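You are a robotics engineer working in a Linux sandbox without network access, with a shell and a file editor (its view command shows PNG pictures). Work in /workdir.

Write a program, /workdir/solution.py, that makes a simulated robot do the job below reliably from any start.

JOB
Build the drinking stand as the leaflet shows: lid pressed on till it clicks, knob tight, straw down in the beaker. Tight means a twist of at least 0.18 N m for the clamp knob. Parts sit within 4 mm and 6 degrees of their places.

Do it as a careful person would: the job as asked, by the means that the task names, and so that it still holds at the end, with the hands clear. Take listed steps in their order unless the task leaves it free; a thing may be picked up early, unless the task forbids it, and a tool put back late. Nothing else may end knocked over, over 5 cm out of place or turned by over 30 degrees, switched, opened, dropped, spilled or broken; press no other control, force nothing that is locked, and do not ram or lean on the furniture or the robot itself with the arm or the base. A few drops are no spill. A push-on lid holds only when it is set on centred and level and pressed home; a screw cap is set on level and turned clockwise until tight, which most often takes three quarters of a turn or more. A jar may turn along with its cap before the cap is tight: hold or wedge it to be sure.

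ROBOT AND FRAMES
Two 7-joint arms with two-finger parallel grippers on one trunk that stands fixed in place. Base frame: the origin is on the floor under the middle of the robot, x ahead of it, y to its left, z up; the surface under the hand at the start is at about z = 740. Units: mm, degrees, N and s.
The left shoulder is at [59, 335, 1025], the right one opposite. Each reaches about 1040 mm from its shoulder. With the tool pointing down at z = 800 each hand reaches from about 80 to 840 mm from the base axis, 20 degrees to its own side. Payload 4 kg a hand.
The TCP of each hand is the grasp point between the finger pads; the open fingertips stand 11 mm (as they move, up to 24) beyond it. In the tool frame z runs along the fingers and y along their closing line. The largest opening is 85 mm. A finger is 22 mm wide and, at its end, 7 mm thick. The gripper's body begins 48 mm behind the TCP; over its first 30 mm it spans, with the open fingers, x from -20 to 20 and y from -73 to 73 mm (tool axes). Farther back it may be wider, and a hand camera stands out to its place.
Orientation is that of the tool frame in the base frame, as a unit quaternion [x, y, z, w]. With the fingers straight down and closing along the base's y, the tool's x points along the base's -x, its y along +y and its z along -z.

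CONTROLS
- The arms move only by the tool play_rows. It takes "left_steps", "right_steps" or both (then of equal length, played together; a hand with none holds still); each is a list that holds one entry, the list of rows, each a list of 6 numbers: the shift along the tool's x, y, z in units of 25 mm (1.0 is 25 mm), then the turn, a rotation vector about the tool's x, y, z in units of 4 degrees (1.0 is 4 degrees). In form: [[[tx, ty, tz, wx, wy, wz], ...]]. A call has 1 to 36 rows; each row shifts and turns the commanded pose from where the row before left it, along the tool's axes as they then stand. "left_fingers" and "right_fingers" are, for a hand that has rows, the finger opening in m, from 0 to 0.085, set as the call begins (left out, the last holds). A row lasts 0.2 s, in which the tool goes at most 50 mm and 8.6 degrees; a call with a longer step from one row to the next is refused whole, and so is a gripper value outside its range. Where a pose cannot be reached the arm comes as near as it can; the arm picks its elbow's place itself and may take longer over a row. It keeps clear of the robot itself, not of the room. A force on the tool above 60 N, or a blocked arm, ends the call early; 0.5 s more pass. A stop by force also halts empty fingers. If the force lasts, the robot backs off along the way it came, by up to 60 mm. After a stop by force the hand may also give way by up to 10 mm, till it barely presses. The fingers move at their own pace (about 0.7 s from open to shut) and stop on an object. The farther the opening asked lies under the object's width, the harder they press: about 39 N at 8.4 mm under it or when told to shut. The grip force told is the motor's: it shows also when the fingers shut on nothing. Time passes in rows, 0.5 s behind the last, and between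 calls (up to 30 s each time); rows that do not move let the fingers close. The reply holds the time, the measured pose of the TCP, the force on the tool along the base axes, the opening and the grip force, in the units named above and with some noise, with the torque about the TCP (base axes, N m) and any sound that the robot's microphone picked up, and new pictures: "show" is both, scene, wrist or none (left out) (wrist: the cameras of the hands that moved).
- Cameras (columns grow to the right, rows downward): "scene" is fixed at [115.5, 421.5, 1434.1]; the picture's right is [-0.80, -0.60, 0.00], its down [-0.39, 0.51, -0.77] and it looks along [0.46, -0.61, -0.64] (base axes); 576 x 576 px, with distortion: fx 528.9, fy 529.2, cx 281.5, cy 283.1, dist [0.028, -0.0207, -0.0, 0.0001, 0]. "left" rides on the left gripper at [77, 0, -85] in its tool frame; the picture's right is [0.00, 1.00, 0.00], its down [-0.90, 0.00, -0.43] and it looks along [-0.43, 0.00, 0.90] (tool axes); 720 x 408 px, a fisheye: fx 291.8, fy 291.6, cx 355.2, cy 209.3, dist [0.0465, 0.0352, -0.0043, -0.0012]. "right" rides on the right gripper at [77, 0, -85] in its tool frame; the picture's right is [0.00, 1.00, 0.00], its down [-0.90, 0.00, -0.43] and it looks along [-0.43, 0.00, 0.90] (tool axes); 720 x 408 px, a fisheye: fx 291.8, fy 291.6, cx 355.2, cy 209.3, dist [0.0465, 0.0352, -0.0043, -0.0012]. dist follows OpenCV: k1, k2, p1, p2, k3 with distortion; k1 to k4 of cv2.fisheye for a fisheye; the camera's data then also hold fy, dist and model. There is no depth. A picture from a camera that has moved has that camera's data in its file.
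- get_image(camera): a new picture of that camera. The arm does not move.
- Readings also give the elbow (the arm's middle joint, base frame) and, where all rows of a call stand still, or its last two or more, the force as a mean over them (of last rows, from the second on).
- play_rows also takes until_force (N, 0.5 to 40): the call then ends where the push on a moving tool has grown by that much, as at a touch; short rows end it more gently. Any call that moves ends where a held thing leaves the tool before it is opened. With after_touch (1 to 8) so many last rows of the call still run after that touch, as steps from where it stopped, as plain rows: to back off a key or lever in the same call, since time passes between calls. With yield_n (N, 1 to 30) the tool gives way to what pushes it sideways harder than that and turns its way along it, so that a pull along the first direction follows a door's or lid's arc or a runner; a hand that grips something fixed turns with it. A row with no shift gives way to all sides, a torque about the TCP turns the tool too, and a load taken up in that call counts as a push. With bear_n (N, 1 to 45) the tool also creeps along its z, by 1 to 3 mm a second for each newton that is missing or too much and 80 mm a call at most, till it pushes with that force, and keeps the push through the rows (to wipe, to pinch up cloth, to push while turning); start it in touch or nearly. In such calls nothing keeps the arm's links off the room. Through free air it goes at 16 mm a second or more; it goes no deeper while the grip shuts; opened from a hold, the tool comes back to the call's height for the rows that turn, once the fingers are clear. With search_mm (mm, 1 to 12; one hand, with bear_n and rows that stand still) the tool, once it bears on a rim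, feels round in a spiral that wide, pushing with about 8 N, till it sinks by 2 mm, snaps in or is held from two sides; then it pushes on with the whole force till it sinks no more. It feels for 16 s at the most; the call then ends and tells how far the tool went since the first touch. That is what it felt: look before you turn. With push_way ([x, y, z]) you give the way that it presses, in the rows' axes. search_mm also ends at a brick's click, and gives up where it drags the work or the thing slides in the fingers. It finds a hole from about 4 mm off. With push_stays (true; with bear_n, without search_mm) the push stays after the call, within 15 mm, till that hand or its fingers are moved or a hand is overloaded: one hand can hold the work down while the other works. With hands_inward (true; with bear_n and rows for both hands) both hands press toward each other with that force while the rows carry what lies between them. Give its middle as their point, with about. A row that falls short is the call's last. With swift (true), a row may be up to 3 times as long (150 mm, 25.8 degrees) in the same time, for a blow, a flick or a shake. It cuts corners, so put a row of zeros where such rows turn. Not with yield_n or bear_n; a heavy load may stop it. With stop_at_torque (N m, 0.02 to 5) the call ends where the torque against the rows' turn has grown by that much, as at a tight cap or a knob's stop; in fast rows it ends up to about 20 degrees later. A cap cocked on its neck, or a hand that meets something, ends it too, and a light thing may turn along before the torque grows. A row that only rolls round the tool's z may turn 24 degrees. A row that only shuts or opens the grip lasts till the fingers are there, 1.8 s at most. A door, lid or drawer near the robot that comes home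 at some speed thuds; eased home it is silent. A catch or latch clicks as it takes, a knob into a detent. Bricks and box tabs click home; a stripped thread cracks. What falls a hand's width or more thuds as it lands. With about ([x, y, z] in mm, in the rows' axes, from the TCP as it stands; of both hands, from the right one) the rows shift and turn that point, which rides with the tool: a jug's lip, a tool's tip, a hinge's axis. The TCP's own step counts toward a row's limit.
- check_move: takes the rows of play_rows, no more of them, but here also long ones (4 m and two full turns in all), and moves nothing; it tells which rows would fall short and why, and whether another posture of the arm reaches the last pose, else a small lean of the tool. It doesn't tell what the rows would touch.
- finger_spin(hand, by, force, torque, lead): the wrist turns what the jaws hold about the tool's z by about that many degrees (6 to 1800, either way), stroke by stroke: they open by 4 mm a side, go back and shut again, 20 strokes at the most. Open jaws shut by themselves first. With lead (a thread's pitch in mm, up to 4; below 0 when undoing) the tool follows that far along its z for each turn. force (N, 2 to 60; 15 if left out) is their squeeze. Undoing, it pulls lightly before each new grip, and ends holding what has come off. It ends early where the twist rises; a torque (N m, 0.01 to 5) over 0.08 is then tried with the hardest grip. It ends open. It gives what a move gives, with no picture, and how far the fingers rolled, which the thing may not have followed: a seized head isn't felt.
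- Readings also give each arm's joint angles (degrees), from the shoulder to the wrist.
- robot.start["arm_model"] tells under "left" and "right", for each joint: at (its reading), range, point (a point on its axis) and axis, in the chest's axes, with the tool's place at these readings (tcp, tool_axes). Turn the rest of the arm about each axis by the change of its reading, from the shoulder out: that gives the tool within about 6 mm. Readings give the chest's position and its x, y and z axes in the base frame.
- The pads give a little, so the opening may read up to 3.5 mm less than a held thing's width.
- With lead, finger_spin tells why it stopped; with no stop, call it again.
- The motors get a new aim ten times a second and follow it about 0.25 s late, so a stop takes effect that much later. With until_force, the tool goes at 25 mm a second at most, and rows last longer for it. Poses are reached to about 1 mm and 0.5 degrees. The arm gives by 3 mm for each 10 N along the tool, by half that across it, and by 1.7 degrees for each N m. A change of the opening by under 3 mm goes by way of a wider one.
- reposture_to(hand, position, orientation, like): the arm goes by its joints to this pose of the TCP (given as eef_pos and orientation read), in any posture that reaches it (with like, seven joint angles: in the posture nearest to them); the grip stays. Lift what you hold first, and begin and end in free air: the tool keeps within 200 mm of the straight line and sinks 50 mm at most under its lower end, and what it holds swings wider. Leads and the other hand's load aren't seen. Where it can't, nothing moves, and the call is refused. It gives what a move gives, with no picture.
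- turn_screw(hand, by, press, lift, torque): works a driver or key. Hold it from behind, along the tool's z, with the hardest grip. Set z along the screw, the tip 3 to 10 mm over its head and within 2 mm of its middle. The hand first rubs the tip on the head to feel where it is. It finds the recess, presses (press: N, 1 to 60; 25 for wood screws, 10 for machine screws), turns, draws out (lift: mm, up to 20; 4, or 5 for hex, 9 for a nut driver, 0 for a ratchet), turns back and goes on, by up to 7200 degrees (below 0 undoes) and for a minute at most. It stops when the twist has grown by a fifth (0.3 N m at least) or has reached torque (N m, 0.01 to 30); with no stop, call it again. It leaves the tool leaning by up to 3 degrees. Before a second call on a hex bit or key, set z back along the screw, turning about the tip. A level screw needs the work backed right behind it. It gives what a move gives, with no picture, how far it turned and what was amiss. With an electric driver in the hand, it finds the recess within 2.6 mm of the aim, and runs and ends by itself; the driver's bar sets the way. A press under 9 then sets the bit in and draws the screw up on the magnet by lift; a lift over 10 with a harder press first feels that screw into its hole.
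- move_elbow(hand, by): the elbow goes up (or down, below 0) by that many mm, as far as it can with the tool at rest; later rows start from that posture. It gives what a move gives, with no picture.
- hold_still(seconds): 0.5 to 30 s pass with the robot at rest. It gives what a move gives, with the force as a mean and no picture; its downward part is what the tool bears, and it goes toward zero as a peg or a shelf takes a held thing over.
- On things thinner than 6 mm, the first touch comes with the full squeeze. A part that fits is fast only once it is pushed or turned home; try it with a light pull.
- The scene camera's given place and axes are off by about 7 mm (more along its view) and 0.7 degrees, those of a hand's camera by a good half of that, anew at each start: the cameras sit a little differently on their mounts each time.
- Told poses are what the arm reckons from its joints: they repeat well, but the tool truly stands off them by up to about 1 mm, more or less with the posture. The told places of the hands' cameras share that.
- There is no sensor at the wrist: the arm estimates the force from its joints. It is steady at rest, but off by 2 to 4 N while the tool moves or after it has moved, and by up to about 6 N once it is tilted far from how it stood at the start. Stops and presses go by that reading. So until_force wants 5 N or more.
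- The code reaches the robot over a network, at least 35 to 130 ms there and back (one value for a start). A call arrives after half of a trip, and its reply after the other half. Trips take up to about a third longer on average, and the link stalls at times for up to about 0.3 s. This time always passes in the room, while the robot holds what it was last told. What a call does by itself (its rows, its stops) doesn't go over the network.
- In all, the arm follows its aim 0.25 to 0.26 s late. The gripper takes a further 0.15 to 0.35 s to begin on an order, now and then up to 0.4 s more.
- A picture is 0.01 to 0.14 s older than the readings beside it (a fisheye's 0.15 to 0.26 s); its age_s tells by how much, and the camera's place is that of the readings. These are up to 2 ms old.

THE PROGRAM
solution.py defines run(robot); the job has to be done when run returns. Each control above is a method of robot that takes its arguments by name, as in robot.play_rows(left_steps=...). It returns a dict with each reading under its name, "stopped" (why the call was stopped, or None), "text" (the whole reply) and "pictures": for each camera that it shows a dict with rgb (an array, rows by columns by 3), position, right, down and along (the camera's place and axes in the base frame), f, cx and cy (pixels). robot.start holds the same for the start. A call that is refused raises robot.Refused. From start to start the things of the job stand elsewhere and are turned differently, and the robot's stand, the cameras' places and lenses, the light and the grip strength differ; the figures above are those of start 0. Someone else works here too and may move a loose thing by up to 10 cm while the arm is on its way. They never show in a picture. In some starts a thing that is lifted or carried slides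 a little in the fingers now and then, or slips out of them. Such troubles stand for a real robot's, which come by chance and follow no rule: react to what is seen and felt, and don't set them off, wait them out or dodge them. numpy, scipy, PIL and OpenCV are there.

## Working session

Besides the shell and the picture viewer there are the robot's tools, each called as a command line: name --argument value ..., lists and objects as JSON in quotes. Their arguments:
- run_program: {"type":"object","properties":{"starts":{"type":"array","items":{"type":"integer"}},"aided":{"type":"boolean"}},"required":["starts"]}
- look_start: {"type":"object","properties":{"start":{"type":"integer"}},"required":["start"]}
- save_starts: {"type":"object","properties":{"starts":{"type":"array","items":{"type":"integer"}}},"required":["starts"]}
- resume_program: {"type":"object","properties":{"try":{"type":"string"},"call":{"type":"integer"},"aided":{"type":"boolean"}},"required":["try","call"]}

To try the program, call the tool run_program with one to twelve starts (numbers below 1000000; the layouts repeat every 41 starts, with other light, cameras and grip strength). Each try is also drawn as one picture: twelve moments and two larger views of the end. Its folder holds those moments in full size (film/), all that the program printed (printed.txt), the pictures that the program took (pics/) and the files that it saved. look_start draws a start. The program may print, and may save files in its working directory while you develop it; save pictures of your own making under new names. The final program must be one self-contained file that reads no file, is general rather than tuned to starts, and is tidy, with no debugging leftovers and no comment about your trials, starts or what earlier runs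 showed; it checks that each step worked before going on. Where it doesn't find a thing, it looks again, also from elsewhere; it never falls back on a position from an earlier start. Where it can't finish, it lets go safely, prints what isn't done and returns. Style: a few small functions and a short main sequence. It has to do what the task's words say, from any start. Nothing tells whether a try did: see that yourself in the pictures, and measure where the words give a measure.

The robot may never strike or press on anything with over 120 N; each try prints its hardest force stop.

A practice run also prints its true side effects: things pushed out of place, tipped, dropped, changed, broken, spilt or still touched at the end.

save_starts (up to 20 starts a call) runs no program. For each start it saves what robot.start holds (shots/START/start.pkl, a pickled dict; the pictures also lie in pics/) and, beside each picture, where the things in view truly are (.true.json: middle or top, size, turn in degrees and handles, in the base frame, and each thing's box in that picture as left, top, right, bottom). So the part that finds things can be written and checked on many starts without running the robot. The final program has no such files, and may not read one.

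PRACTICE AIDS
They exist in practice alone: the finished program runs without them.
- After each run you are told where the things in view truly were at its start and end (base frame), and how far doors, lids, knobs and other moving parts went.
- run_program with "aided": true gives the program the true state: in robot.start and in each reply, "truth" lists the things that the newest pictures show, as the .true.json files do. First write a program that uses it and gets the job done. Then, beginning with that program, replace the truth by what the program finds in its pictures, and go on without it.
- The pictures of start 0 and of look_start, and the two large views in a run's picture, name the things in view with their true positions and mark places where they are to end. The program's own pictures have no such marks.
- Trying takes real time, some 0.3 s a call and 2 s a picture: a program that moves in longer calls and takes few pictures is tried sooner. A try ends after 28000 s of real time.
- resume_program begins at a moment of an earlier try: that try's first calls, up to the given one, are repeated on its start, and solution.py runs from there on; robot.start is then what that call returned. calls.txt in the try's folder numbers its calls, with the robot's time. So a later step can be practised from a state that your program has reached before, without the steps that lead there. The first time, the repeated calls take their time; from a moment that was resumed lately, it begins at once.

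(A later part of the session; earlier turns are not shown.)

```bash
cd /workdir && cat src/2_see.py
```

```text
# ---------------------------------------------------------------- seeing

class Picture:
    """One picture of a hand camera, with a map for each colour and a mask of what the hand leaves in view."""

    def __init__(self, shot, hand):
        self.shot, self.hand, self.tool, self.opening = shot, hand, hand.pose, hand.opening
        rgb = shot['rgb'].astype(np.float32) + 4
        self.tones = cv2.GaussianBlur(16 * np.sqrt(rgb), (0, 0), .6)
        self.free = self.unmasked()
        logs = np.log(cv2.GaussianBlur(rgb, (0, 0), .8))
        if hand.table_colour is None:
            u, v, free = self.pixels(mapped(inv(self.pose), random.uniform([330, -550, TABLE], [700, 400, TABLE], (3000, 3))))
            hand.table_colour = np.median(logs[v[free], u[free]], 0)
        shades = (logs - hand.table_colour) @ np.float32([[1, .5, 1 / 3], [-1, .5, 1 / 3], [0, -1, 1 / 3]])
        shades = np.ascontiguousarray(np.moveaxis(shades, -1, 0))
        self.maps = np.array([np.min([np.clip(.5 + np.minimum(s - low, high - s) / soft, 0, 1) for s, (low, high), soft
                                      in zip(shades, ranges, (.05, .06, .15))], 0) for ranges in COLOURS.values()])
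        self.maps[-2] = self.maps[-2:].max(0)

    @property
    def pose(self):
        return self.tool @ self.hand.camera @ self.hand.mount

    def project(self, points):
        """Pixel places of points in the camera's frame."""
        lens, across = self.shot, np.hypot(points[..., 0], points[..., 1]) + 1e-9
        angle = np.minimum(np.arctan2(across, points[..., 2]), 1.5)
        scale = angle * np.polyval([*lens['dist'][::-1], 1], angle * angle) / across
        return points[..., :2] * scale[..., None] * [lens['f'], lens['fy']] + [lens['cx'], lens['cy']]

    def pixels(self, points):
        u, v = np.moveaxis(np.clip(self.project(points) + .5, 0, np.array(self.free.shape[::-1]) - 1).astype(int), -1, 0)
        return u, v, self.free[v, u]

    def unmasked(self):
        mask = np.zeros(self.tones.shape[:2], np.uint8)
        cv2.circle(mask, (mask.shape[1] // 2, mask.shape[0] // 2), mask.shape[1] // 2 - 12, 1, -1)
        mask[:3] = mask[-25:] = 0
        balls = hand_balls(self.opening, 16)
        balls = balls[balls[:, 2] > -76]
        centres = mapped(inv(self.pose) @ self.tool, balls[:, :3])
        for place, size in zip(self.project(centres), (balls[:, 3] + 1) / norm(centres, axis=1) * self.shot['f']):
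            cv2.circle(mask, place.astype(int).tolist(), int(size) + 1, 0, -1)
        return mask > 0

    def nearest_edges(self, places, normals, window):
        """How far along its normal the best edge lies from each place, and how sharp that edge is."""
        steps = np.arange(-window - 1, window + 1.01, .25)
        grid = places[:, None] + steps[:, None] * normals[:, None]
        profile = sum(cv2.remap(self.tones, (grid + side * normals[:, None, ::-1] * [1, -1]).astype(np.float32),
                                None, cv2.INTER_LINEAR) for side in (-1, 0, 1))
        slope = norm(profile[:, 6:] - profile[:, :-6], axis=-1) / 4.5
        before, here, after, steps = slope[:, :-2], slope[:, 1:-1], slope[:, 2:], steps[4:-4]
        worth = ((here >= after) & (here > before)) * np.minimum(here, 15) * np.exp(-(steps / window) ** 2)
        best = np.arange(len(places)), worth.argmax(1)
        shift = (before - after)[best] / np.minimum((before - 2 * here + after)[best], -1e-6) / 8
        return steps[best[1]] + np.clip(shift, -.2, .2), here[best] * (worth[best] > 0)


def hidden(points, eye, thing, first):
    """Which points have the thing between them and the eye, from a first distance on; all in the thing's frame."""
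    length = norm(eye - points, axis=1)
    sights = (eye - points) / length[:, None]
    nearest = ((thing.middle - points) * sights).sum(1)
    half = np.sqrt(np.maximum(thing.radius ** 2 - ((thing.middle - points) ** 2).sum(1) + nearest ** 2, 0))
    start, end = np.maximum(nearest - half, first), np.minimum(nearest + half, length)
    result = start < end
    steps = start[result, None] + (end - start)[result, None] * np.linspace(0, 1, 60) ** 1.3
    result[result] = (distance(thing.solids, points[result, None] + sights[result, None] * steps[..., None]) < 0).any(1)
    return result


def covered(points, picture, others):
    """Which points in the base frame other things hide from the camera."""
    result = np.zeros(len(points), bool)
    for other in others:
        result |= hidden(mapped(inv(other.pose), points), (inv(other.pose) @ picture.pose)[:3, 3], other, 1.5)
    return result


def showing(colours, points, pictures, others=()):
    """For each point: in how many pictures it has its colour, and in how many it is in view."""
    agree, seen = 0, 0
    for picture in pictures:
        u, v, free = picture.pixels(mapped(inv(picture.pose), points))
        if others:
            free = free & ~covered(points, picture, others)
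        agree, seen = agree + picture.maps[colours, v, u] * free, seen + free
    return agree, seen


def evidence(thing, poses, pictures, count, others=()):
    """For each pose: how much the thing's colours show on it rather than around it."""
    points = np.vstack([thing.skin[:count], thing.halo[:count]])
    agree, seen = showing(thing.colours(points), mapped(poses, points), pictures, others)
    on, around = [(agree / (seen + .5))[..., part].mean(-1) / ((seen / (seen + .5))[..., part].mean(-1) + .06)
                  for part in (slice(count), slice(count, None))]
    return on - .7 * around


def overlap(thing, poses, others):
    """For each pose: the share of the thing that would lie inside other things."""
    inside = np.zeros((*poses.shape[:-2], 30), bool)
    for other in others:
        inside |= distance(other.bulk, mapped(inv(other.pose) @ poses, thing.skin[:30])) < 0
    return inside.mean(-1)


def search(thing, pictures, others, anchor, local, span, count, shifts=None):
    """The few different poses with the best colour evidence, within a span of shifts and turns about an anchor."""
    def place(steps):
        return anchor @ nudged(np.eye(4), steps) @ local

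    def worth(steps):
        return evidence(thing, place(steps), pictures, 70) - overlap(thing, place(steps), others)
    steps = random.uniform(-1, 1, (count, 6)) * span
    if shifts is not None:
        steps[:, :3] = random.choice(shifts, count)
    steps = steps[np.argsort(-evidence(thing, place(steps), pictures, 10))[:count // 15]]
    steps = steps[np.argsort(-worth(steps))[:64]]
    stride = np.minimum(np.repeat([1, 80 / thing.radius], 3) * max(1, thing.radius / 60), np.divide(span, 15))
    for scale in (9, 7, 5, 3, 2, 1.5):
        tries = steps[:, None] + random.normal(size=(len(steps), 12, 6)) * stride * scale * (np.arange(12) > 0)[:, None]
        tries = np.clip(tries, np.multiply(span, -1.2), np.multiply(span, 1.2))
        score = worth(tries)
        best = np.argsort(-score.max(1))[:len(steps) * 3 // 4]
        steps = tries[best, score.argmax(1)[best]]
    poses = place(steps)
    marks = mapped(poses, thing.middle + np.diag([thing.turns == 1, 0, 1]) * thing.radius).reshape(len(poses), -1)
    return [pose for i, pose in enumerate(poses) if (norm(marks[:i] - marks[i], axis=1) > thing.radius / 4).all()][:3]


def search_space(thing, pictures, others, centre):
    """Poses of a thing that may lie in any way near a centre, with one of its grips on a spot of its colour."""
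    span, grip = [200, 200, 110, 180, 180, 180], np.array([[thing.grips[-1][0], 0, thing.grips[-1][1]]])
    anchor = frame(*centre, TABLE + span[2])
    shifts = random.uniform(-1, 1, (400000, 3)) * span[:3]
    agree, seen = showing(thing.colours(grip), mapped(anchor, shifts), pictures)
    shifts = shifts[np.argsort(-agree / (seen + 1))[:8000]]
    for other in others:
        shifts = shifts[distance(other.bulk, mapped(inv(other.pose) @ anchor, shifts)) > 5]
    return [thing.righted(pose) for most in (30, 200, 1500)
            for pose in search(thing, pictures, others, anchor, frame(*-grip[0]), span, 24000, shifts[:most])]


def outline(thing, pose, picture, others):
    """The thing's edge points that neither it, the hand nor other things hide."""
    eye = (inv(pose) @ picture.pose)[:3, 3]
    edges = thing.edges(eye)
    edges = edges[picture.pixels(mapped(inv(picture.pose) @ pose, edges[:, :3]))[2]]
    edges = edges[~hidden(edges[:, :3], eye, thing, .8)]
    return edges[~covered(mapped(pose, edges[:, :3]), picture, others)]


def misfits(edges, pose, pivot, picture, window):
    """Edge offsets in pixels, their weights, and how they change with a nudge of the thing and of the camera."""
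    view = inv(picture.pose) @ pose
    points = mapped(view, edges[:, :3])
    places = picture.project(points)
    rates = np.stack([picture.project(points + axis / 100) - places for axis in np.eye(3)], -1) * 100
    tangents = np.einsum('nij,nj->ni', rates, edges[:, 3:] @ view[:3, :3].T)
    normals = tangents[:, ::-1] * [1, -1] / (norm(tangents, axis=1)[:, None] + 1e-9)
    offsets, sharpness = picture.nearest_edges(places, normals, window)
    pull, axes = np.einsum('ni,nij->nj', normals, rates), inv(picture.pose) @ pivot
    moments = np.radians(np.cross(points - axes[:3, 3], pull))
    slopes = np.c_[pull @ axes[:3, :3], moments @ axes[:3, :3], -pull, -np.radians(np.cross(points, pull))]
    return offsets, np.clip((sharpness - 2.5) / 10, 0, 1), slopes


def align(sights, pose, anchor, sigma):
    """Moves edges onto those in the pictures; sigma tells how far they may shift and turn about the anchor frame.

    Returns the pose, the share of edge points that then fit, and how the result drifts with a nudge of the camera.
    """
    local, step, prior = inv(anchor) @ pose, np.zeros(6), np.diag(np.power(sigma, -2.0))
    for window in (6, 4, 3, 2, 2):
        pivot = anchor @ frame(*step[:3])
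        offsets, weights, slopes = map(np.concatenate, zip(*[
            misfits(edges, pose, pivot, picture, window) for picture, edges in sights]))
        change = np.zeros(6)
        for _ in range(6):
            left = offsets - slopes[:, :6] @ change
            trusted = slopes[:, :6] * (weights / (1 + (4 * left / window) ** 2))[:, None]
            normal = trusted.T @ slopes[:, :6] + prior
            change = np.linalg.solve(normal, trusted.T @ offsets - prior @ step)
        step += change
        pose = anchor @ nudged(np.eye(4), step) @ local
    support = (np.minimum(3 * weights, 1) * np.exp(-left ** 2)).sum() / (len(left) + 10)
    return pose, support, -np.linalg.solve(normal, trusted.T @ slopes[:, 6:])


Fit = namedtuple('Fit', 'pose score support seen views drift')


def refine(thing, pose, pictures, others, sigma, anchor=None):
    """Fits a thing to the pictures by its edges, and scores the fit by its edges and colours."""
    anchor = frame(*mapped(pose, thing.middle)[0]) if anchor is None else anchor
    sights = [(picture, outline(thing, pose, picture, others)) for picture in pictures]
    sights = [(picture, edges) for picture, edges in sights if len(edges) > 10]
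    if not sights:
        return Fit(pose, 0, 0, 0, 0, None)
    pose, support, drift = align(sights, pose, anchor, sigma)
    score = support + evidence(thing, pose, pictures, 200, others)
    views = sum(showing(0, mapped(pose, thing.skin), [picture])[1].mean() > .6 for picture, _ in sights)
    return Fit(pose, score, support, sum(len(edges) for _, edges in sights), views, drift)


def finger_error(picture):
    """How far the open fingertips show off their true place, and beside it how that drifts with a nudge of the camera."""
    edges = np.vstack([edge for y in (-42.5, 42.5) for edge in (
        line((7, y, 7.7), (-7, y, 7.7)), line((-10.6, y, 4), (-10.6, y, -16)),
        line((11, 1.04 * y, 7.7), (11, 1.13 * y, 7.7)), line((11, 1.12 * y, 7.7), (11, 1.05 * y, 7.7)))])
    starts = [picture.tool @ frame(*shift) for shift in product((-3, 0, 3), repeat=3)]
    fits = [align([(picture, edges)], start, start, [5, 5, 5, .01, .01, .2]) for start in starts]
    pose, _, drift = max(fits, key=lambda fit: fit[1])
    return np.c_[(inv(picture.tool) @ pose)[:3, 3], drift[:3]]


def mark_errors(thing, pictures, others):
    """How far apart a thing shows in each two pictures, and beside it how that drifts with a nudge of the camera."""
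    anchor, rest = frame(*mapped(thing.pose, thing.middle)[0, :2], TABLE), [other for other in others if other is not thing]
    fits = [refine(thing, search(thing, [picture], [], anchor, thing.rests[0], [25, 25, 0, 0, 0, 180], 2000)[0],
                   [picture], rest, [10, 10, .01, .01, .01, 10]) for picture in pictures]
    places = [np.c_[mapped(fit.pose, thing.middle)[0, :2], fit.drift[:2]] for fit in fits if fit.score > 1 and fit.seen > 70]
    return [(a - b) / np.sqrt(len(places)) for a, b in combinations(places, 2)]


def adjust_mount(hand, errors):
    """Nudges the camera so that the errors become small, and returns what is left of them."""
    prior, step = np.diag(np.array([3, 3, 5, .5, .5, .5]) ** -2.0), np.zeros(6)
    for scale in (30, 10, 5, 3, 2, 1.5, 1.5):
        trusted = errors[:, 1:].T / (1 + (errors @ np.r_[1, step] / scale) ** 2)
        step = -np.linalg.solve(trusted @ errors[:, 1:] + prior, trusted @ errors[:, 0] + prior @ gap(np.eye(4), hand.mount))
    hand.mount = hand.mount @ nudged(np.eye(4), step)
    return np.c_[errors @ np.r_[1, step], errors[:, 1:]]


def calibrate(hand, pictures, things, others):
    """Sets the camera on its mount so that each thing shows at one spot in all pictures and the fingers at theirs."""
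    errors = [error for thing in things for error in mark_errors(thing, pictures, others)]
    if len(errors) < 3:
        raise Trouble(f'the {hand.side} camera sees too little')
    errors = adjust_mount(hand, np.vstack(errors))
    adjust_mount(hand, np.vstack([errors, 5 * np.median([finger_error(picture) for picture in pictures], 0)]))
```

```bash
cd /workdir && cat src/3_move.py src/4_bench.py
```

```text
# ---------------------------------------------------------------- moving

ELBOW_OUT = [-88, 33, -106, 95, 32, 95, 101]


def clearance(poses, balls, things):
    """For each tool pose: the least gap between the balls and the things, up to 40 mm."""
    centres = mapped(poses, balls[:, :3])
    radii = np.broadcast_to(balls[:, 3], centres.shape[:-1])
    gaps = np.full(radii.shape, 40.0)
    for thing in things:
        local = mapped(inv(thing.pose), centres)
        near = norm(local - thing.middle, axis=-1) < thing.radius + radii + 40
        gaps[near] = np.minimum(gaps[near], distance(thing.bulk, local[near]) - radii[near])
    return gaps.min(-1)


def headroom(poses, balls):
    return (mapped(poses, balls[:, :3])[..., 2] - balls[:, 3]).min(-1) - TABLE


def tool_poses(places):
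    """Tool poses from rows of x, y, z, yaw, pitch, roll; with no turn the fingers point down."""
    return frame(*np.moveaxis(np.asarray(places), -1, 0)) @ DOWN


def between(places, step, turn):
    """Places along the lines through the given ones, at most a step and a turn apart."""
    counts = [int(max(norm((b - a)[:3]) / step, norm((b - a)[3:]) / turn)) + 1 for a, b in zip(places, places[1:])]
    return np.vstack([np.linspace(a, b, count + 1)[1:] for a, b, count in zip(places, places[1:], counts)])


class Hand:
    """One arm with its gripper and camera.

    camera: its told pose in the tool frame. mount: how it truly sits off that pose.
    held: the thing in the fingers, with its width there and its pose (hold) in the tool frame.
    gape: the last opening asked for.
    way_out: where to go in a straight line first, while the fingers are among the things.
    """

    def __init__(self, robot, side):
        self.robot, self.side, self.sign = robot, side, 1 if side == 'left' else -1
        self.shoulder = np.add(robot.start['chest position'], [60, 333 * self.sign, 0])
        self.park = tool_poses([350, 470 * self.sign, 1100, 60 * self.sign, 0, 0])
        self.mount, self.table_colour = np.eye(4), None
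        self.held, self.width, self.hold, self.gape, self.way_out = None, None, None, 85, None
        self.read(robot.start)
        shot = robot.start['pictures'][side]
        axes = Rotation.from_matrix(np.transpose([shot['right'], shot['down'], shot['along']]))
        self.camera = inv(self.pose) @ rigid(shot['position'], axes)

    def read(self, reply):
        self.pose = rigid(reply[f'{self.side}_eef_pos'], Rotation.from_quat(reply[f'{self.side}_orientation']))
        self.opening, self.force = reply[f'{self.side}_opening'], np.array(reply[f'{self.side}_wrist_force'])
        self.roll = reply[f'{self.side}_joint angles'][6] * self.sign
        self.text, self.stopped = reply.get('text', ''), reply.get('stopped')
        if self.held and self.opening < self.width - 6:
            lost, self.held = self.held, None
            lost.lose(self.pose @ self.hold)
            raise Trouble(f'the {lost.name} slipped out')

    def call(self, control, **arguments):
        try:
            return getattr(self.robot, control)(**arguments)
        except self.robot.Refused as refusal:
            raise Trouble(f'{control} was refused: {refusal}')

    def look(self):
        self.read(self.call('hold_still', seconds=.6))
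        return Picture(self.call('get_image', camera=self.side)['pictures'][self.side], self)

    def posture(self, poses):
        """The wrist's place from the shoulder, the forearm's angle to that line, and the yaw in the middle of the range."""
        wrist = poses[..., :3, 3] - 309.5 * poses[..., :3, 2] - self.shoulder
        length = np.clip(norm(wrist, axis=-1), 110, 735)
        forearm = np.degrees(np.arccos((length ** 2 - 78225) / (628.8 * length)))
        return wrist, forearm, np.degrees(np.arctan2(wrist[..., 1], wrist[..., 0])) + (180 - .55 * forearm) * self.sign

    def twist(self, poses):
        return (heading(poses @ DOWN) - self.posture(poses)[2] + 180) % 360 - 180

    def place_of(self, pose):
        lean = Rotation.from_matrix((pose @ DOWN)[:3, :3]).as_euler('ZYX', degrees=True)[1:]
        return np.r_[pose[:3, 3], self.posture(pose)[2] + self.twist(pose), lean]

    def reach(self, poses):
        """Roughly how many mm each pose lies within the arm's reach, on its own side of the other arm."""
        wrist, forearm, _ = self.posture(poses)
        length = norm(wrist, axis=-1)
        bend = np.degrees(np.arccos(np.clip((wrist * poses[..., :3, 2]).sum(-1) / length, -1, 1))) - .8 * forearm
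        return np.min([724 - length, length - 280, 4 * (108 - bend), 3 * (160 - abs(self.twist(poses))),
                       wrist[..., 0] - 110, poses[..., 1, 3] * self.sign + 300], 0)

    def rows(self, poses):
        return [(gap(np.eye(4), inv(a) @ b) / [25, 25, 25, 4, 4, 4]).tolist() for a, b in zip([self.pose, *poses], poses)]

    def can_pass(self, places):
        rows = self.rows(tool_poses(between([self.place_of(self.pose), *places], 200, 40)))
        try:
            return 'fall short' not in self.call('check_move', **{f'{self.side}_steps': [rows]})['text']
        except Trouble:
            return True

    def play(self, poses, opening=None, **options):
        """Goes through the poses; with until_force it returns whether it touched."""
        rows = self.rows(poses)
        if opening is not None:
            options[f'{self.side}_fingers'], self.gape = opening / 1000, opening or self.gape
        for first in range(0, len(rows), 36):
            self.read(self.call('play_rows', **{f'{self.side}_steps': [rows[first:first + 36]]}, **options))
            if 'out of reach' in self.text or self.stopped and 'until_force' not in options:
                raise Trouble(f'the {self.side} arm stopped short')
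            if self.stopped:
                return True
        return False

    def shift(self, pose, step=12, **options):
        """A straight move."""
        steps = between([np.zeros(6), gap(self.pose, pose)], step, 4)
        return self.play(nudged(self.pose, steps), **options)

    def grip(self, opening):
        self.play([self.pose] * 4, opening)

    def spin(self, by, torque):
        """Screws with the fingers, rolls them back to where they began, and returns whether that torque was reached."""
        roll = self.roll
        self.read(self.call('finger_spin', hand=self.side, by=by, force=15, torque=torque, lead=1.0))
        reached, back = 'torque' in (self.stopped or ''), roll - self.roll
        self.play(self.pose @ frame(yaw=np.linspace(0, back, int(abs(back) / 8) + 2)[1:]))
        return reached

    def withdraw(self):
        """Takes the way out, with the fingers open unless they hold a thing."""
        way_out, self.way_out = self.way_out, None
        if way_out is not None:
            if not self.held:
                self.grip(max(self.gape, self.opening))
            self.shift(way_out)

    def balls(self, opening):
        balls = hand_balls(opening)
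        if self.held:
            points = mapped(self.hold, np.vstack([self.held.skin[:80], self.held.creases[::8, :3]]))
            balls = np.vstack([balls, np.c_[points, np.full(len(points), 2)]])
        return balls

    def routes(self, goal):
        """Ways to the goal, each as a few places, the short ones first."""
        ends = np.array([self.place_of(self.pose), self.place_of(goal)])
        ends = np.array([ends[0], ends.mean(0), ends[1]])
        inward = (self.shoulder - ends[:, :3]) * [1, 1, 0] / 600
        ways = [ends[1:]]
        for wild in np.linspace(0, 1, 150):
            rise = np.maximum(random.uniform(760, 1150) - ends[:, 2], random.uniform(0, 60, 3))[:, None]
            vias = ends + random.normal(size=(3, 6)) * [[25], [70], [25]] * [1, 1, .3, .3, .2, 0] * wild
            vias[:, :3] += rise * ([0, 0, 1] + inward * wild * random.uniform(0, .8))
            ways.append([*vias, ends[2]])
        return sorted(([ends[0], *way] for way in ways), key=lambda way: len(between(way, 15, 3.5)))

    def travel(self, goal, things, opening=None):
        """Goes to the goal by a short way that keeps clear of the things, and a low one when it carries something."""
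        balls, options = self.balls(max(self.opening, opening or 0)), []
        for way in self.routes(goal):
            poses = tool_poses(np.vstack([way[0], between(way, 15, 3.5)]))
            if options and len(poses) > min(cost for cost, _ in options):
                break
            ramp = np.minimum(np.arange(len(poses)), np.arange(len(poses))[::-1])
            reach = self.reach(poses)
            if reach.min() < min(0, reach[0] - 5, reach[-1] - 5):
                continue
            heights = headroom(poses, balls)
            gaps = np.minimum(clearance(poses, balls, things), heights)
            if (gaps > np.minimum(12, min(gaps[0], gaps[-1]) - 3 + 2 * ramp)).all():
                lofty = (heights - heights.min()).sum() / 100 if self.held else 0
                options.append((len(poses) + np.maximum(35 - gaps, 0).sum() / 6 + lofty, way))
        for _, way in sorted(options, key=lambda option: option[0])[:4]:
            if self.can_pass(way[1:]):
                return self.play(tool_poses(between(way, 30, 7)), opening)
        raise Trouble(f'no free way for the {self.side} arm')

    def go_home(self, things):
        """Rises into free air and goes from there to the parking place, in the posture with the elbow out."""
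        if norm(gap(self.pose, self.park)) < 10:
            return
        if self.pose[2, 3] < 1050:
            place = self.place_of(self.pose)
            high = np.r_[.75 * place[:2] + .25 * self.park[:2, 3], 1080, place[3], .7 * place[4:]]
            try:
                self.travel(tool_poses(high), things)
            except Trouble:
                self.shift(frame(z=1060 - self.pose[2, 3]) @ self.pose)
        try:
            self.read(self.call('reposture_to', hand=self.side, position=self.park[:3, 3].tolist(), like=ELBOW_OUT,
                                orientation=Rotation.from_matrix(self.park[:3, :3]).as_quat().tolist()))
        except Trouble:
            self.travel(self.park, things)
# ---------------------------------------------------------------- knowing where things are

FOUND = .85
FLAT, TIPPED = [6, 6, .01, .01, .01, 6], [6, 6, 3, 5, 5, 6]
HOLES = {'post': frame(-30, 0, 5), 'straw': frame(35, 0, 4)}
HIGH_VIEWS = [(480, 360, 1070, 15), (470, 130, 1070, 95), (620, 280, 1060, 185)]


def level(pose):
    """Whether a thing in this pose stands flat on the table."""
    return pose[2, 2] > .9999 and abs(pose[2, 3] - TABLE) < .5


def merit(fit):
    """A fit's score, with more for standing flat on the table and less where no second view bears it out."""
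    return fit.score + (.08 - .2 * (fit.views < 2) if level(fit.pose) else -.4 * (fit.views < 2))


class Bench:
    """The hands and what is known of the things."""

    def __init__(self, robot):
        self.hands, self.things = [Hand(robot, 'left'), Hand(robot, 'right')], catalogue()
        self.base, self.block = self.things['base'], self.things['block']

    def others(self, *skip):
        return [thing for thing in self.things.values() if thing.pose is not None and thing not in skip]

    def park(self, busy=None):
        for hand in self.hands:
            if hand is not busy:
                hand.go_home(self.others())

    def travel(self, hand, goal, opening=None):
        self.park(hand)
        hand.travel(goal, self.others(hand.held), opening)

    def note(self, thing, pose):
        """Notes a thing's new pose, and with it those of the things on it."""
        if thing.pose is not None:
            pose = thing.turned_like(pose, thing.pose)
        for rider in self.others():
            if rider.carrier is thing:
                rider.pose = pose @ inv(thing.pose) @ rider.pose
        thing.pose = pose

    def resting(self, thing, pose, pictures):
        """The fit of a thing that rests on the table, about where the pose says."""
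        return refine(thing, pose, pictures, self.others(thing), FLAT if level(pose) else TIPPED)

    def best(self, thing, poses, pictures):
        """The best fit from several rough poses, each tried at a few turns where the thing is square."""
        turns = frame(yaw=[0, 30, 60] if thing.turns == 4 else [0])
        fit = max((self.resting(thing, start, pictures) for pose in poses for start in pose @ turns), key=merit)
        return max(fit, self.resting(thing, fit.pose, pictures), key=merit)

    def near(self, thing, pictures, centre, span, rests):
        """The best fit of the thing in one of its rests, within a span of shifts and turns about a centre."""
        others = [other for other in self.others(thing) if other.carrier is not thing]
        count = int(np.clip(150 * span[0], 2000, 24000))
        return self.best(thing, [pose for rest in rests for pose in search(thing, pictures, others, centre, rest, span, count)], pictures)

    def anywhere(self, thing, pictures, rests):
        """The best fit all over the table and, for a thing that fell, on and against other things as well."""
        if thing.name == 'leaflet':
            return self.near(thing, pictures, frame(850, 0, TABLE), [200, 400, 0, 0, 0, 30], rests)
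        fits = [self.near(thing, pictures, frame(*AREA.mean(0), TABLE), [*(AREA[1] - AREA[0]) / 2, 0, 0, 0, 180], rests)]
        if thing.fell is not None:
            fits += [self.near(thing, pictures, frame(*thing.fell, TABLE + 6), [160, 160, 8, 18, 18, 180], rests),
                     self.best(thing, search_space(thing, pictures, self.others(thing), thing.fell), pictures)]
        return max(fits, key=merit)

    def standing(self, thing, pose, pictures):
        """The fit of a thing that stands in or on another, about where the pose says."""
        others = self.others(thing)
        if thing.name == 'straw':
            leaning = search(thing, pictures, [], pose, np.eye(4), [0, 0, 0, 4, 4, 0], 1500)[0]
            return refine(thing, leaning, pictures, others, [.1, .1, .01, 1, 1, 1], frame(*pose[:3, 3]))
        droop = 2 if thing.turns == 1 else .01
        fit = refine(thing, pose, pictures, others, [.4, .4, .01, .01, droop, 1], pose)
        return fit._replace(pose=frame(*fit.pose[:2, 3], pose[2, 3], heading(fit.pose)))

    def find(self, thing, pictures):
        """Looks for a thing on the stand, in the block, where it last was and all over the table."""
        homes = [(self.base, self.base.pose @ thing.seat)] if thing.onto and self.may_follow(thing) else []
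        if thing.name in HOLES:
            homes += [(self.block, self.block.pose @ frame(yaw=turn) @ HOLES[thing.name]) for turn in (0, 180)]
        options = [(carrier, self.standing(thing, pose, pictures)) for carrier, pose in homes]
        if thing.pose is not None and thing.carrier is None:
            options.append((None, self.resting(thing, thing.pose, pictures)))
        if thing.fell is not None or not any(fit.score > FOUND + .2 * (carrier is None) for carrier, fit in options):
            options.append((None, self.anywhere(thing, pictures, thing.rests)))
        carrier, fit = max(options, key=lambda option: merit(option[1]) + .2 * (option[0] is not None))
        thing.doubted = merit(fit) < FOUND + .1 * (carrier is None)
        if not thing.doubted:
            thing.carrier = carrier
            self.note(thing, fit.pose)

    def may_follow(self, thing):
        """Whether all the parts before this one are on the stand."""
        parts = [part for part in self.things.values() if part.onto]
        return all(part.carrier is self.base for part in parts[:parts.index(thing)])

    def tour(self, hand, variety):
        """Pictures from high over the hand's side of the table."""
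        pictures = []
        for x, y, z, yaw in HIGH_VIEWS + variety * random.uniform([-40, -60, -10, -5], [60, 120, 0, 25], (3, 4)):
            pose = tool_poses([x, y * hand.sign, z, yaw * hand.sign, 0, 0])
            if hand.reach(pose) > 0:
                self.travel(hand, pose, 85)
                pictures.append(hand.look())
        return pictures

    def low_views(self, hand, thing):
        """Pictures of a thing from near by, from three sides."""
        pictures, balls = [], hand_balls(85)
        for yaw in (190, 105, 20):
            poses = frame(*mapped(thing.pose, thing.middle)[0, :2], np.arange(830, 1080, 30), yaw * hand.sign) @ DOWN
            poses = poses[(clearance(poses, balls, self.others()) > 35) & (hand.reach(poses) > 0)]
            if len(poses):
                self.travel(hand, poses[0], 85)
                pictures.append(hand.look())
        return pictures

    def first_survey(self, attempt):
        """Finds the things and, with their help, how the cameras sit."""
        tours = {hand: self.tour(hand, attempt > 0) for hand in self.hands}
        marks = [self.things[name] for name in ('block', 'base', 'ring', 'beaker', 'lid', 'guide')]
        for mark in marks:
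            mark.pose = self.anywhere(mark, sum(tours.values(), []), mark.rests[:1]).pose
        for hand in self.hands:
            calibrate(hand, tours[hand], marks, marks)
        self.find_all(sum(tours.values(), []))
        self.survey(*self.things.values())
        for hand in self.hands[::-1]:
            known = [mark for mark in marks if not mark.doubted]
            nearest = min(marks[1:], key=lambda mark: norm(mark.pose[:2, 3] - [450, 200 * hand.sign]))
            calibrate(hand, tours[hand] + self.low_views(hand, nearest), known, self.others())
        return True

    def find_all(self, pictures):
        for thing in self.things.values():
            if thing.carrier is not self.base:
                self.find(thing, pictures)

    def survey(self, *needed):
        """Looks over the table, each time from other places, until the needed things are found; at a fallen one from near by too."""
        for _ in range(2):
            if any(thing.doubted for thing in needed):
                pictures = [picture for hand in self.hands for picture in self.tour(hand, True)]
                self.find_all(pictures)
                for thing in self.others():
                    if thing.fell is not None:
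                        thing.fell = mapped(thing.pose, thing.middle)[0, :2]
                        self.find(thing, pictures + self.low_views(self.hands[int(thing.fell[1] < 0)], thing))
                self.park()
        return not any(thing.doubted for thing in needed)

    def track(self, thing, picture, wanted):
        """Measures a loose thing anew, looking around where it is not at its place."""
        fit = self.resting(thing, thing.pose, [picture])
        if not wanted and (fit.seen < 100 or fit.score > FOUND):
            return
        centre = frame(*mapped(thing.pose, thing.middle)[0, :2], TABLE)
        for span, margin in (([15, 15, 0, 0, 0, 15], .06), ([130, 130, 0, 0, 0, 180], .3)):
            if fit.score < FOUND + .4 - margin:
                other = self.near(thing, [picture], centre, span, [inv(centre) @ thing.pose])
                fit = other if other.score > max(fit.score, FOUND) + margin else fit
        sure = fit.score > FOUND or wanted and fit.support > .55
        if sure:
            self.note(thing, fit.pose)
        thing.doubted = not sure and (wanted or thing.doubted)

    def inspect(self, hand, picture):
        """Measures how the held thing sits in the fingers, where it may have slid."""
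        thing, pose = hand.held, hand.pose @ hand.hold
        pads = hand.pose @ frame(z=fingertips(hand.opening) - 8)
        fit = refine(thing, pose, [picture], [], [1, 2, .02, .3, .03, 1.5], frame(*pads[:3, 3], heading(pads)))
        starts = [*frame(z=-np.arange(0, thing.radius * .6, 4)) @ pose,
                  *search(thing, [picture], [], pads, inv(pads) @ pose, [12, 0, 16, 0, 22, 0], 4000)]
        slides = [refine(thing, start, [picture], [], [3, .5, 3, .3, 4, .5], pads) for start in starts]
        thing.pose = max([fit._replace(score=fit.score + .07), *slides],
                         key=lambda option: option.score - thing.apart(option.pose, pose) / 300).pose
        hand.hold = inv(hand.pose) @ thing.pose

    def observe(self, hand, *wanted):
        """Takes a picture and brings up to date the held thing, the wanted ones and any that were moved."""
        picture = hand.look()
        if hand.held:
            self.inspect(hand, picture)
        for thing in self.others(hand.held, self.things['leaflet']):
            if thing.carrier is None:
                self.track(thing, picture, thing in wanted)
            elif thing in wanted:
                fit = self.standing(thing, thing.pose, [picture])
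                if fit.support > .35:
                    self.note(thing, fit.pose)
                thing.doubted = fit.support <= .35 and thing.carrier is self.block
        return picture
```

```bash
cd /workdir && cat src/5_plan.py src/6_act.py; cat dev/wrap.py
```

```text
# ---------------------------------------------------------------- choosing grasps

BACK = frame(z=-65)
HOVER = 12


class Move(namedtuple('Move', 'cost hand grasp width onto goal entry')):
    """goal is the thing's pose on the thing that it is set onto, or in the base frame where that is None."""

    def place(self):
        return self.goal if self.onto is None else self.onto.pose @ self.goal


def wide(width):
    return min(width + 22, 85)


def grasps(thing, grip, daring):
    """A grip's width, its tool poses in the thing's frame (by kind and by turn about the thing), and the kinds' costs."""
    x, z, width, cost = grip
    sides, turns = ([0, 180], [0]) if thing.turns == 1 else ([0], np.arange(0, 360, 360 / (thing.turns or 12)))
    side, pitch, depth = np.array(list(product(sides, range(-170, 181, 10), (0, 3, 6, 10, 15)))).T
    poses = frame(x, 0, z, side, pitch) @ DOWN @ frame(z=depth - fingertips(width))
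    balls = np.vstack([hand_balls(width + 6), hand_balls(wide(width))])
    gaps = np.min([(distance(thing.solids, mapped(poses @ frame(z=-back), balls[:, :3])) - balls[:, 3]).min(-1)
                   for back in (0, 15)], 0)
    costs = cost + 1.5 * (15 - depth) + .25 * abs(pitch - 5) + random.uniform(0, daring, len(poses))
    return width, frame(yaw=turns) @ poses[gaps > 1.8, None], costs[gaps > 1.8]


def stay_costs(hand, width, tools, rise, others):
    """What it costs to reach these tool poses with open fingers, and to rise from them with the thing."""
    stations = [tools, tools @ frame(z=BACK[2, 3] / 2), tools @ BACK, frame(z=rise / 2) @ tools, frame(z=rise) @ tools]
    reach = np.min([hand.reach(station) for station in stations], 0)
    lean, slant = np.degrees(np.arccos(np.clip(-tools[..., 2, 2], -1, 1))), abs(tools[..., 2, 1])
    able, room = (reach > 4) & (slant < .4) & (lean < 82), np.zeros(reach.shape)
    room[able] = headroom(tools[able], hand_balls(width))
    able &= room > .5
    gaps = np.min([clearance(station[able], hand_balls(wide(width)), others) for station in stations], 0)
    costs = np.full(able.shape, np.inf)
    costs[able] = np.where(gaps > 2, np.maximum(15 - gaps, 0) ** 2 / 6 + np.maximum(40 - reach[able], 0) / 3, np.inf)
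    return costs + abs(hand.twist(tools)) / 60 + np.maximum(lean - 50, 0) / 2 + 40 * slant + 6 * (room < 2.2)


def moves(bench, thing, start, onto, goal, entry, choices):
    """The ways to bring a thing with one grasp from a pose to a goal, the best first."""
    others, result = bench.others(thing), []
    end = goal if onto is None else onto.pose @ goal
    for hand, (width, poses, costs) in product(bench.hands, choices):
        if onto is not None and thing.name == 'knob':
            costs = np.where(poses[:, 0, 2, 2] < -.999, costs, np.inf)
        put = stay_costs(hand, width, end @ poses, entry + HOVER, others)
        kinds = np.flatnonzero(np.isfinite(put.min(1) + costs))
        take = stay_costs(hand, width, start @ poses[kinds], 50, others)
        for kind, row in zip(kinds, take):
            first, last = poses[kind, row.argmin()], poses[kind, put[kind].argmin()]
            cost = costs[kind] + row.min() + put[kind].min()
            result.append(Move(cost, hand, first, width, onto, goal @ last @ inv(first), entry))
    return sorted((move for move in result if move.cost < np.inf), key=lambda move: move.cost)


def elbow_room(bench, thing, poses):
    """How far the thing would be from all others in these poses."""
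    return clearance(poses, np.c_[thing.skin, 0 * thing.skin[:, 0]], bench.others(thing))


def relays(bench, thing, seat, choices):
    """Moves to free spots on the table; first those from where the thing can be brought straight to its seat."""
    result, near = [], bench.base.pose[0, 3]
    rests = [rest for rest in thing.rests[:2] if rest[2, 2] > thing.pose[2, 2] - .6] or thing.rests
    for _ in range(300):
        spot = frame(*random.uniform([near - 180, -350], [near + 30, 250]), TABLE, random.uniform(0, 360)) @ random.choice(rests)
        first = elbow_room(bench, thing, spot) > 39 and moves(bench, thing, thing.pose, None, spot, 10, choices)
        if first:
            second = moves(bench, thing, spot, *seat, choices)
            result.append(first[0]._replace(cost=first[0].cost + (second[0].cost if second else 200)))
        if len(result) == 16:
            break
    return sorted(result, key=lambda move: move.cost)


def plan(bench, thing, daring):
    """The best move that the arm can make; with daring, one that may be further down the list."""
    onto = bench.things[thing.onto]
    seat = onto, inv(onto.seat) @ thing.seat, thing.entry
    choices = [grasps(thing, grip, daring) for grip in thing.grips]
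    for direct in (True, False):
        for move in (moves(bench, thing, thing.pose, *seat, choices) if direct else relays(bench, thing, seat, choices))[:12]:
            take, put = thing.pose @ move.grasp, move.place() @ move.grasp
            way = [take @ BACK, take, frame(z=50) @ take, frame(z=move.entry + HOVER) @ put, put, put @ BACK]
            if move.cost < 70 + 2 * daring or not direct:
                if move.hand.can_pass([move.hand.place_of(pose) for pose in way]):
                    return move
    raise Trouble(f'no way to bring the {thing.name} to the stand')
# ---------------------------------------------------------------- building

TOUCH = 7
TAPS = [(0, 0)] + [(r * np.cos(t + r), r * np.sin(t + r)) for r in (1.4, 2.8) for t in np.arange(6) * 5 * np.pi / 3]


def aim(bench, hand, thing, grasp):
    """Looks at a thing and returns the tool's pose for the grasp."""
    before = thing.pose
    bench.observe(hand, thing, thing.carrier)
    if thing.doubted or thing.apart(before, thing.pose) > 12:
        raise Trouble(f'the {thing.name} is not where it was')
    return thing.pose @ grasp


def pick(bench, move, thing):
    """Grips a thing and lifts it clear, looking before the approach and again before the fingers shut."""
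    hand, grasp = move.hand, move.grasp
    bench.travel(hand, thing.pose @ grasp @ BACK, wide(move.width))
    hand.shift(aim(bench, hand, thing, grasp) @ BACK)
    hand.way_out = hand.pose
    thing.doubted = hand.shift(thing.pose @ grasp, until_force=1.5 * TOUCH)
    if thing.doubted:
        raise Trouble(f'the hand met something at the {thing.name}')
    hand.shift(aim(bench, hand, thing, grasp))
    astray = gap(np.eye(4), inv(thing.pose @ grasp) @ hand.pose) * [1, 0, 1, 0, 1, 0]
    hand.grip(0)
    thing.doubted = not -6 < hand.opening - move.width < 3
    if thing.doubted:
        raise Trouble(f'the fingers missed the {thing.name}')
    thing.origin, thing.carrier, thing.fell = (thing.pose, thing.carrier), None, None
    hand.held, hand.width, hand.hold = thing, move.width, inv(grasp @ nudged(np.eye(4), astray))
    lifts = frame(z=np.arange(50, 231, 30))
    hand.way_out = lifts[np.argmax(elbow_room(bench, thing, lifts @ thing.pose) > 18)] @ hand.pose
    hand.withdraw()


def line_up(bench, move, offset):
    """Brings the held thing over its place by sight and returns its pose there."""
    hand, thing, rise = move.hand, move.hand.held, move.entry + HOVER
    for _ in range(4):
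        bench.observe(hand, move.onto, move.onto and move.onto.carrier)
        goal = frame(*offset) @ thing.turned_like(move.place(), thing.pose)
        tool = goal @ inv(hand.hold)
        if move.onto and thing.apart(hand.hold, inv(move.grasp)) > 5:
            if stay_costs(hand, move.width, tool[None], rise, bench.others(thing))[0] == np.inf:
                raise Trouble(f'the {thing.name} has slid too far in the fingers')
        error = gap(hand.pose, frame(z=rise) @ tool)
        if norm(error * [1, 1, .4, 1, 1, 1]) > 15:
            bench.travel(hand, frame(z=rise) @ tool)
        else:
            hand.shift(frame(z=rise) @ tool)
        if norm(error) < 5:
            return goal
    raise Trouble(f'the {thing.name} does not come to rest over its place')


def lower(hand, goal, entry, beyond):
    """Lowers the held thing until it touches and returns how far it then is above its goal."""
    def height():
        return (hand.pose @ hand.hold)[2, 3] - goal[2, 3]
    hand.way_out, tool = hand.pose, goal @ inv(hand.hold)
    for force in (TOUCH, 2 * TOUCH):
        if not hand.play(frame(z=np.r_[np.arange(height() - 4, -beyond, -12), -beyond]) @ tool, until_force=force):
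            raise Trouble(f'nothing is under the {hand.held.name}')
        if not 4 < height() < entry - 20:
            break
        tool = frame(z=-height()) @ hand.pose
    return height()


def press(hand):
    """Presses the lid down, a little at a time, and returns whether it clicked."""
    rest = hand.force[2]
    for _ in range(12):
        if 'snap' in hand.text or hand.force[2] - rest > 32:
            break
        hand.shift(frame(z=-2) @ hand.pose, 1)
    return 'snap' in hand.text


def put(bench, move):
    """Sets the held thing in its place, feeling around for the way in where it does not go at once."""
    hand, thing = move.hand, move.hand.held
    above = frame(z=move.entry + HOVER + np.array([20, 0])) @ move.place() @ inv(hand.hold)
    bench.travel(hand, above[0] if hand.reach(above[0]) > 10 else above[1])
    for offset in TAPS:
        goal = line_up(bench, move, np.multiply(offset, 2.2 if thing.name == 'straw' else 1))
        height = lower(hand, goal, move.entry, 12 if move.onto else 30)
        if press(hand) if move.onto and thing.name == 'lid' else height < min(4.5, .45 * move.entry):
            thing.pose, hand.held, hand.way_out = goal, None, hand.pose @ BACK
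            return hand.withdraw()
        hand.withdraw()
    bench.base.doubted = True
    raise Trouble(f'the {thing.name} does not go in')


def seated(bench, thing, pictures):
    """Whether the pictures show the part at its place on the stand."""
    onto = bench.things[thing.onto]
    place = onto.pose @ inv(onto.seat) @ thing.seat
    fit = bench.standing(thing, place, pictures)
    if fit.support > .35:
        thing.pose = thing.turned_like(fit.pose, place)
    return fit.support > .35 or fit.score > FOUND


def assemble(bench, thing, attempt):
    """Moves a part onto the stand, or to a spot from where it can get there, and returns whether it is on the stand."""
    if not bench.survey(thing, bench.base):
        raise Trouble(f'the {thing.name if thing.doubted else "base"} is not to be seen')
    if thing.carrier is not bench.base:
        move = plan(bench, thing, 4 * attempt)
        pick(bench, move, thing)
        put(bench, move)
        thing.carrier = move.onto and bench.base
        picture = bench.observe(move.hand, thing.carrier or thing)
        if not move.onto and not level(thing.pose):
            thing.lose(thing.pose)
        if move.onto and not seated(bench, thing, [picture]):
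            thing.lose(thing.pose)
            raise Trouble(f'the {thing.name} is not in its place')
    return thing.carrier is bench.base


def tighten(bench, attempt):
    """Screws the knob down and returns whether the twist rose to well over what counts as tight."""
    knob = bench.things['knob']
    _, hand, grasp, width, *_ = plan(bench, knob, 4 * attempt)
    bench.travel(hand, knob.pose @ grasp @ BACK, wide(width))
    bench.observe(hand, bench.base)
    hand.way_out = hand.pose
    for depth in (0, 1.5, 3, 4.5, 6, 6, 6, 6):
        if hand.shift(knob.pose @ grasp @ frame(z=depth), until_force=2 * TOUCH):
            raise Trouble('the hand met something at the knob')
        if hand.spin(720, .35):
            return True
    return False


def clear_hands(bench):
    """Gets the hands out from among the things, puts back what they still hold, and parks them."""
    for hand in bench.hands:
        hand.withdraw()
        if hand.held:
            thing, (pose, carrier) = hand.held, hand.held.origin
            put(bench, Move(0, hand, inv(hand.hold), hand.width, None, pose, 30))
            thing.carrier = carrier
    bench.park()


def insist(bench, step):
    """Tries a step, each time from clear hands, until it tells that it is done."""
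    for attempt in range(10):
        try:
            clear_hands(bench)
            if step(attempt):
                return True
        except Trouble as trouble:
            print(f'Trouble: {trouble}.')
    return False


def run(robot):
    bench = Bench(robot)
    parts = [(f'fitting the {part.name}', partial(assemble, bench, part)) for part in bench.things.values() if part.onto]
    steps = [('finding the parts', bench.first_survey), *parts[:-1], ('tightening the knob', partial(tighten, bench)), parts[-1]]
    for name, step in steps:
        if not insist(bench, step):
            print(f'Not done: {name}, and the steps after it.')
            break
    if not insist(bench, lambda attempt: True):
        print('Not done: clearing the hands.')


# ======================= development logging
import pickle, traceback, time as _time, builtins as _b
np.set_printoptions(suppress=True, linewidth=250, precision=1)
_DROPS, _FUSE = 'DROPLIST'.split(), (3, 20)
_LOG = open('log.txt', 'w'); _S = dict(n=0, truth={}, pics=[], robot=None)
def log(*a): _b.print(f'[{_S["n"]}]', *a, file=_LOG, flush=True)
def print(*a):
    log('PRINT', *a); _S['said'] = _S.get('said', 0) + 1
    if 'slipped out' in str(a[0]): _S['said'] -= 1
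    elif _S['said'] < 7: _b.print(f'[{_S["n"]}]', *a)
    if _S['said'] > 6 and not str(a[0]).startswith('Traceback'): raise KeyError('too many troubles')
_NAMES = {'stand base':'base','parts block':'block','square post':'post','steel straw':'straw','beaker ring':'ring','spacer tube':'spacer','straw guide':'guide','clamp knob':'knob','slim beaker':'beaker','beaker lid':'lid'}
def _err(thing, pose):
    t = _S['truth'].get(thing.name)
    if t is None or pose is None: return ''
    e = mapped(pose, thing.middle)[0] - t['centre']; m = 360 / (thing.turns or 1)
    return f' ERR {e}' + (f' yaw {(heading(pose) - t["yaw"] + m / 2) % m - m / 2:.1f}' if thing.turns else '') + (f' tilt{t["tilt"]}' if t['tilt'] else '')
_call = Hand.call
def call(self, control, **k):
    _S['n'] += 1; r = _call(self, control, **k)
    if control == 'get_image': _S['truth'] = {_NAMES.get(t['name']): t for t in r.get('truth') or []}
    if control == 'hold_still': _S['joints'] = r[self.side + '_joint angles']; log('  at', self.side, self.place_of(self.pose).round(), 'J', np.round(_S['joints']), 'tw', round(float(self.twist(self.pose))))
    extra = [l for l in r['text'].split('\n') if not l.startswith(('left_', 'right_', 'chest', 'clock', 'left joints', 'right joints'))]
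    if control == 'check_move':
        if 'short' in r['text']: log('check', r['text'][:200])
    elif control != 'get_image' and (r.get('stopped') or extra or control not in ('play_rows', 'hold_still')):
        log(control, self.side, np.array(r[self.side + '_eef_pos']), 'op', r[self.side + '_opening'], 'F', r[self.side + '_wrist_force'], (r.get('stopped') or '')[:90], str([e for e in extra if not e.startswith('stopped in')])[:200])
    return r
Hand.call = call
_play = Hand.play
_rng = np.random.default_rng()
def play(self, poses, opening=None, **k):
    if self.held and self.held.name in _DROPS and opening is None:
        left = _S.setdefault('fuse', {}).setdefault(self.held.name, _rng.uniform(*_FUSE))
        if left < len(poses) or k:
            _DROPS.remove(self.held.name); del _S['fuse'][self.held.name]; i = 0 if k else int(left); name = self.held.name
            if i: _play(self, poses[:i])
            log('FORCED DROP', name, self.pose[:3, 3]); _S.setdefault('sum', []).append('!' + name)
            _play(self, poses[i:i + 2] if not k else [self.pose], self.opening + 12)
            try: _play(self, [self.pose] * 4, 0)
            finally:
                t = [t for t in self.robot.get_image(camera='scene').get('truth') or [] if _NAMES.get(t['name']) == name]
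                log('LANDED', name, t and (t[0]['centre'], t[0]['tilt'])); _S['sum'].append(str(t and (round(t[0]['centre'][2]), t[0]['tilt'])))
        else: _S['fuse'][self.held.name] -= len(poses)
    before = self.pose; r = _play(self, poses, opening, **k)
    _S.setdefault('res', []).append((_S['n'], self.side, before, poses[-1], self.pose, r, k.get('until_force'), self.held and self.held.name))
    return r
Hand.play = play
_look = Hand.look
def look(self):
    p = _look(self); b = _S['bench']
    _S['pics'].append(dict(n=_S['n'], side=self.side, shot={k: v for k, v in p.shot.items() if k != 'rgb'}, pose=self.pose, opening=self.opening, mount=self.mount, camera=self.camera, colour=self.table_colour,
        held=self.held and self.held.name, hold=self.hold, truth=_S['truth'], things={t.name: (t.pose, t.carrier and t.carrier.name) for t in b.things.values()}))
    return p
Hand.look = look
def _wrap(owner, name, after):
    f = owner[name] if isinstance(owner, dict) else getattr(owner, name)
    def g(*a, **k):
        r = f(*a, **k); after(r, *a, **k); return r
    owner.__setitem__(name, g) if isinstance(owner, dict) else setattr(owner, name, g)
_refine = refine
def refine(thing, *a, **k):
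    f = _refine(thing, *a, **k); _S.setdefault('fits', {}).setdefault(thing.name, []).append(f); return f
def _fits(thing):
    F = _S.get('fits', {}).pop(thing.name, []); return ' '.join(f'{f.score:.2f}/{f.support:.2f}' for f in F[:5]) + (f' n{F[0].seen}' if F else '')
_wrap(Bench, '__init__', lambda r, b, robot: _S.update(bench=b))
_wrap(globals(), 'calibrate', lambda r, h, p, *a: (_S.pop('fits', 0), log('mount', h.side, len(p), np.array2string(gap(np.eye(4), h.mount), precision=2))))
_wrap(Bench, 'find', lambda r, b, t, p: log('find', t.name, 'DOUBT' * int(t.doubted), t.carrier and t.carrier.name, None if t.pose is None else t.pose[:3, 3], None if t.pose is None else t.pose[:3, 2], _fits(t)))
def _observed(r, b, hand, *needed):
    _S['pics'][-1]['after'] = {t.name: t.pose for t in b.things.values()}
    for t in [hand.held, *needed]:
        if t: log('  see', t.name, 'held' * (t is hand.held), _fits(t), _err(t, t.pose), f'slid {t.apart(t.pose, hand.pose @ _S["pics"][-1]["hold"]):.1f}' if t is hand.held else '')
    for t in b.others(hand.held, *needed):
        old = _S['pics'][-1]['things'][t.name][0]
        if old is not None and t.carrier is None and t.apart(old, t.pose) > 6: log('  MOVED', t.name, round(t.apart(old, t.pose)), _fits(t), _err(t, t.pose))
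    _S.pop('fits', 0)
_wrap(Bench, 'observe', _observed)
_wrap(globals(), 'plan', lambda m, b, t, d: log('PLAN', t.name, m.hand.side, 'cost', round(m.cost), 'onto', m.onto and m.onto.name, 'take', m.hand.place_of(t.pose @ m.grasp), 'put', m.hand.place_of((m.goal if m.onto is None else m.onto.pose @ m.goal) @ m.grasp)))
_wrap(globals(), 'lower', lambda h, hand, goal, *e: (log('lower', hand.held.name, f'{h:.1f}'), _S.setdefault('sum', []).append(f'{hand.held.name[:2]}{h:.1f}')))
_wrap(globals(), 'seated', lambda ok, b, t, p: log('seated', t.name, ok, _fits(t), _err(t, t.pose), 'rel', gap(t.seat, t.turned_like(inv(b.base.pose) @ t.pose, t.seat))))
_run = run
def run(robot):
    t0 = _time.process_time()
    try: _run(robot)
    except KeyError as e: _b.print(repr(e))
    except Exception: _b.print(traceback.format_exc()[-900:])
    finally:
        _b.print(' '.join(_S.get('sum', []))[:400], f'| cpu {_time.process_time() - t0:.0f}')
        pickle.dump(_S['pics'], open('pics.pkl', 'wb')); pickle.dump(_S.get('res'), open('res.pkl', 'wb'))
```

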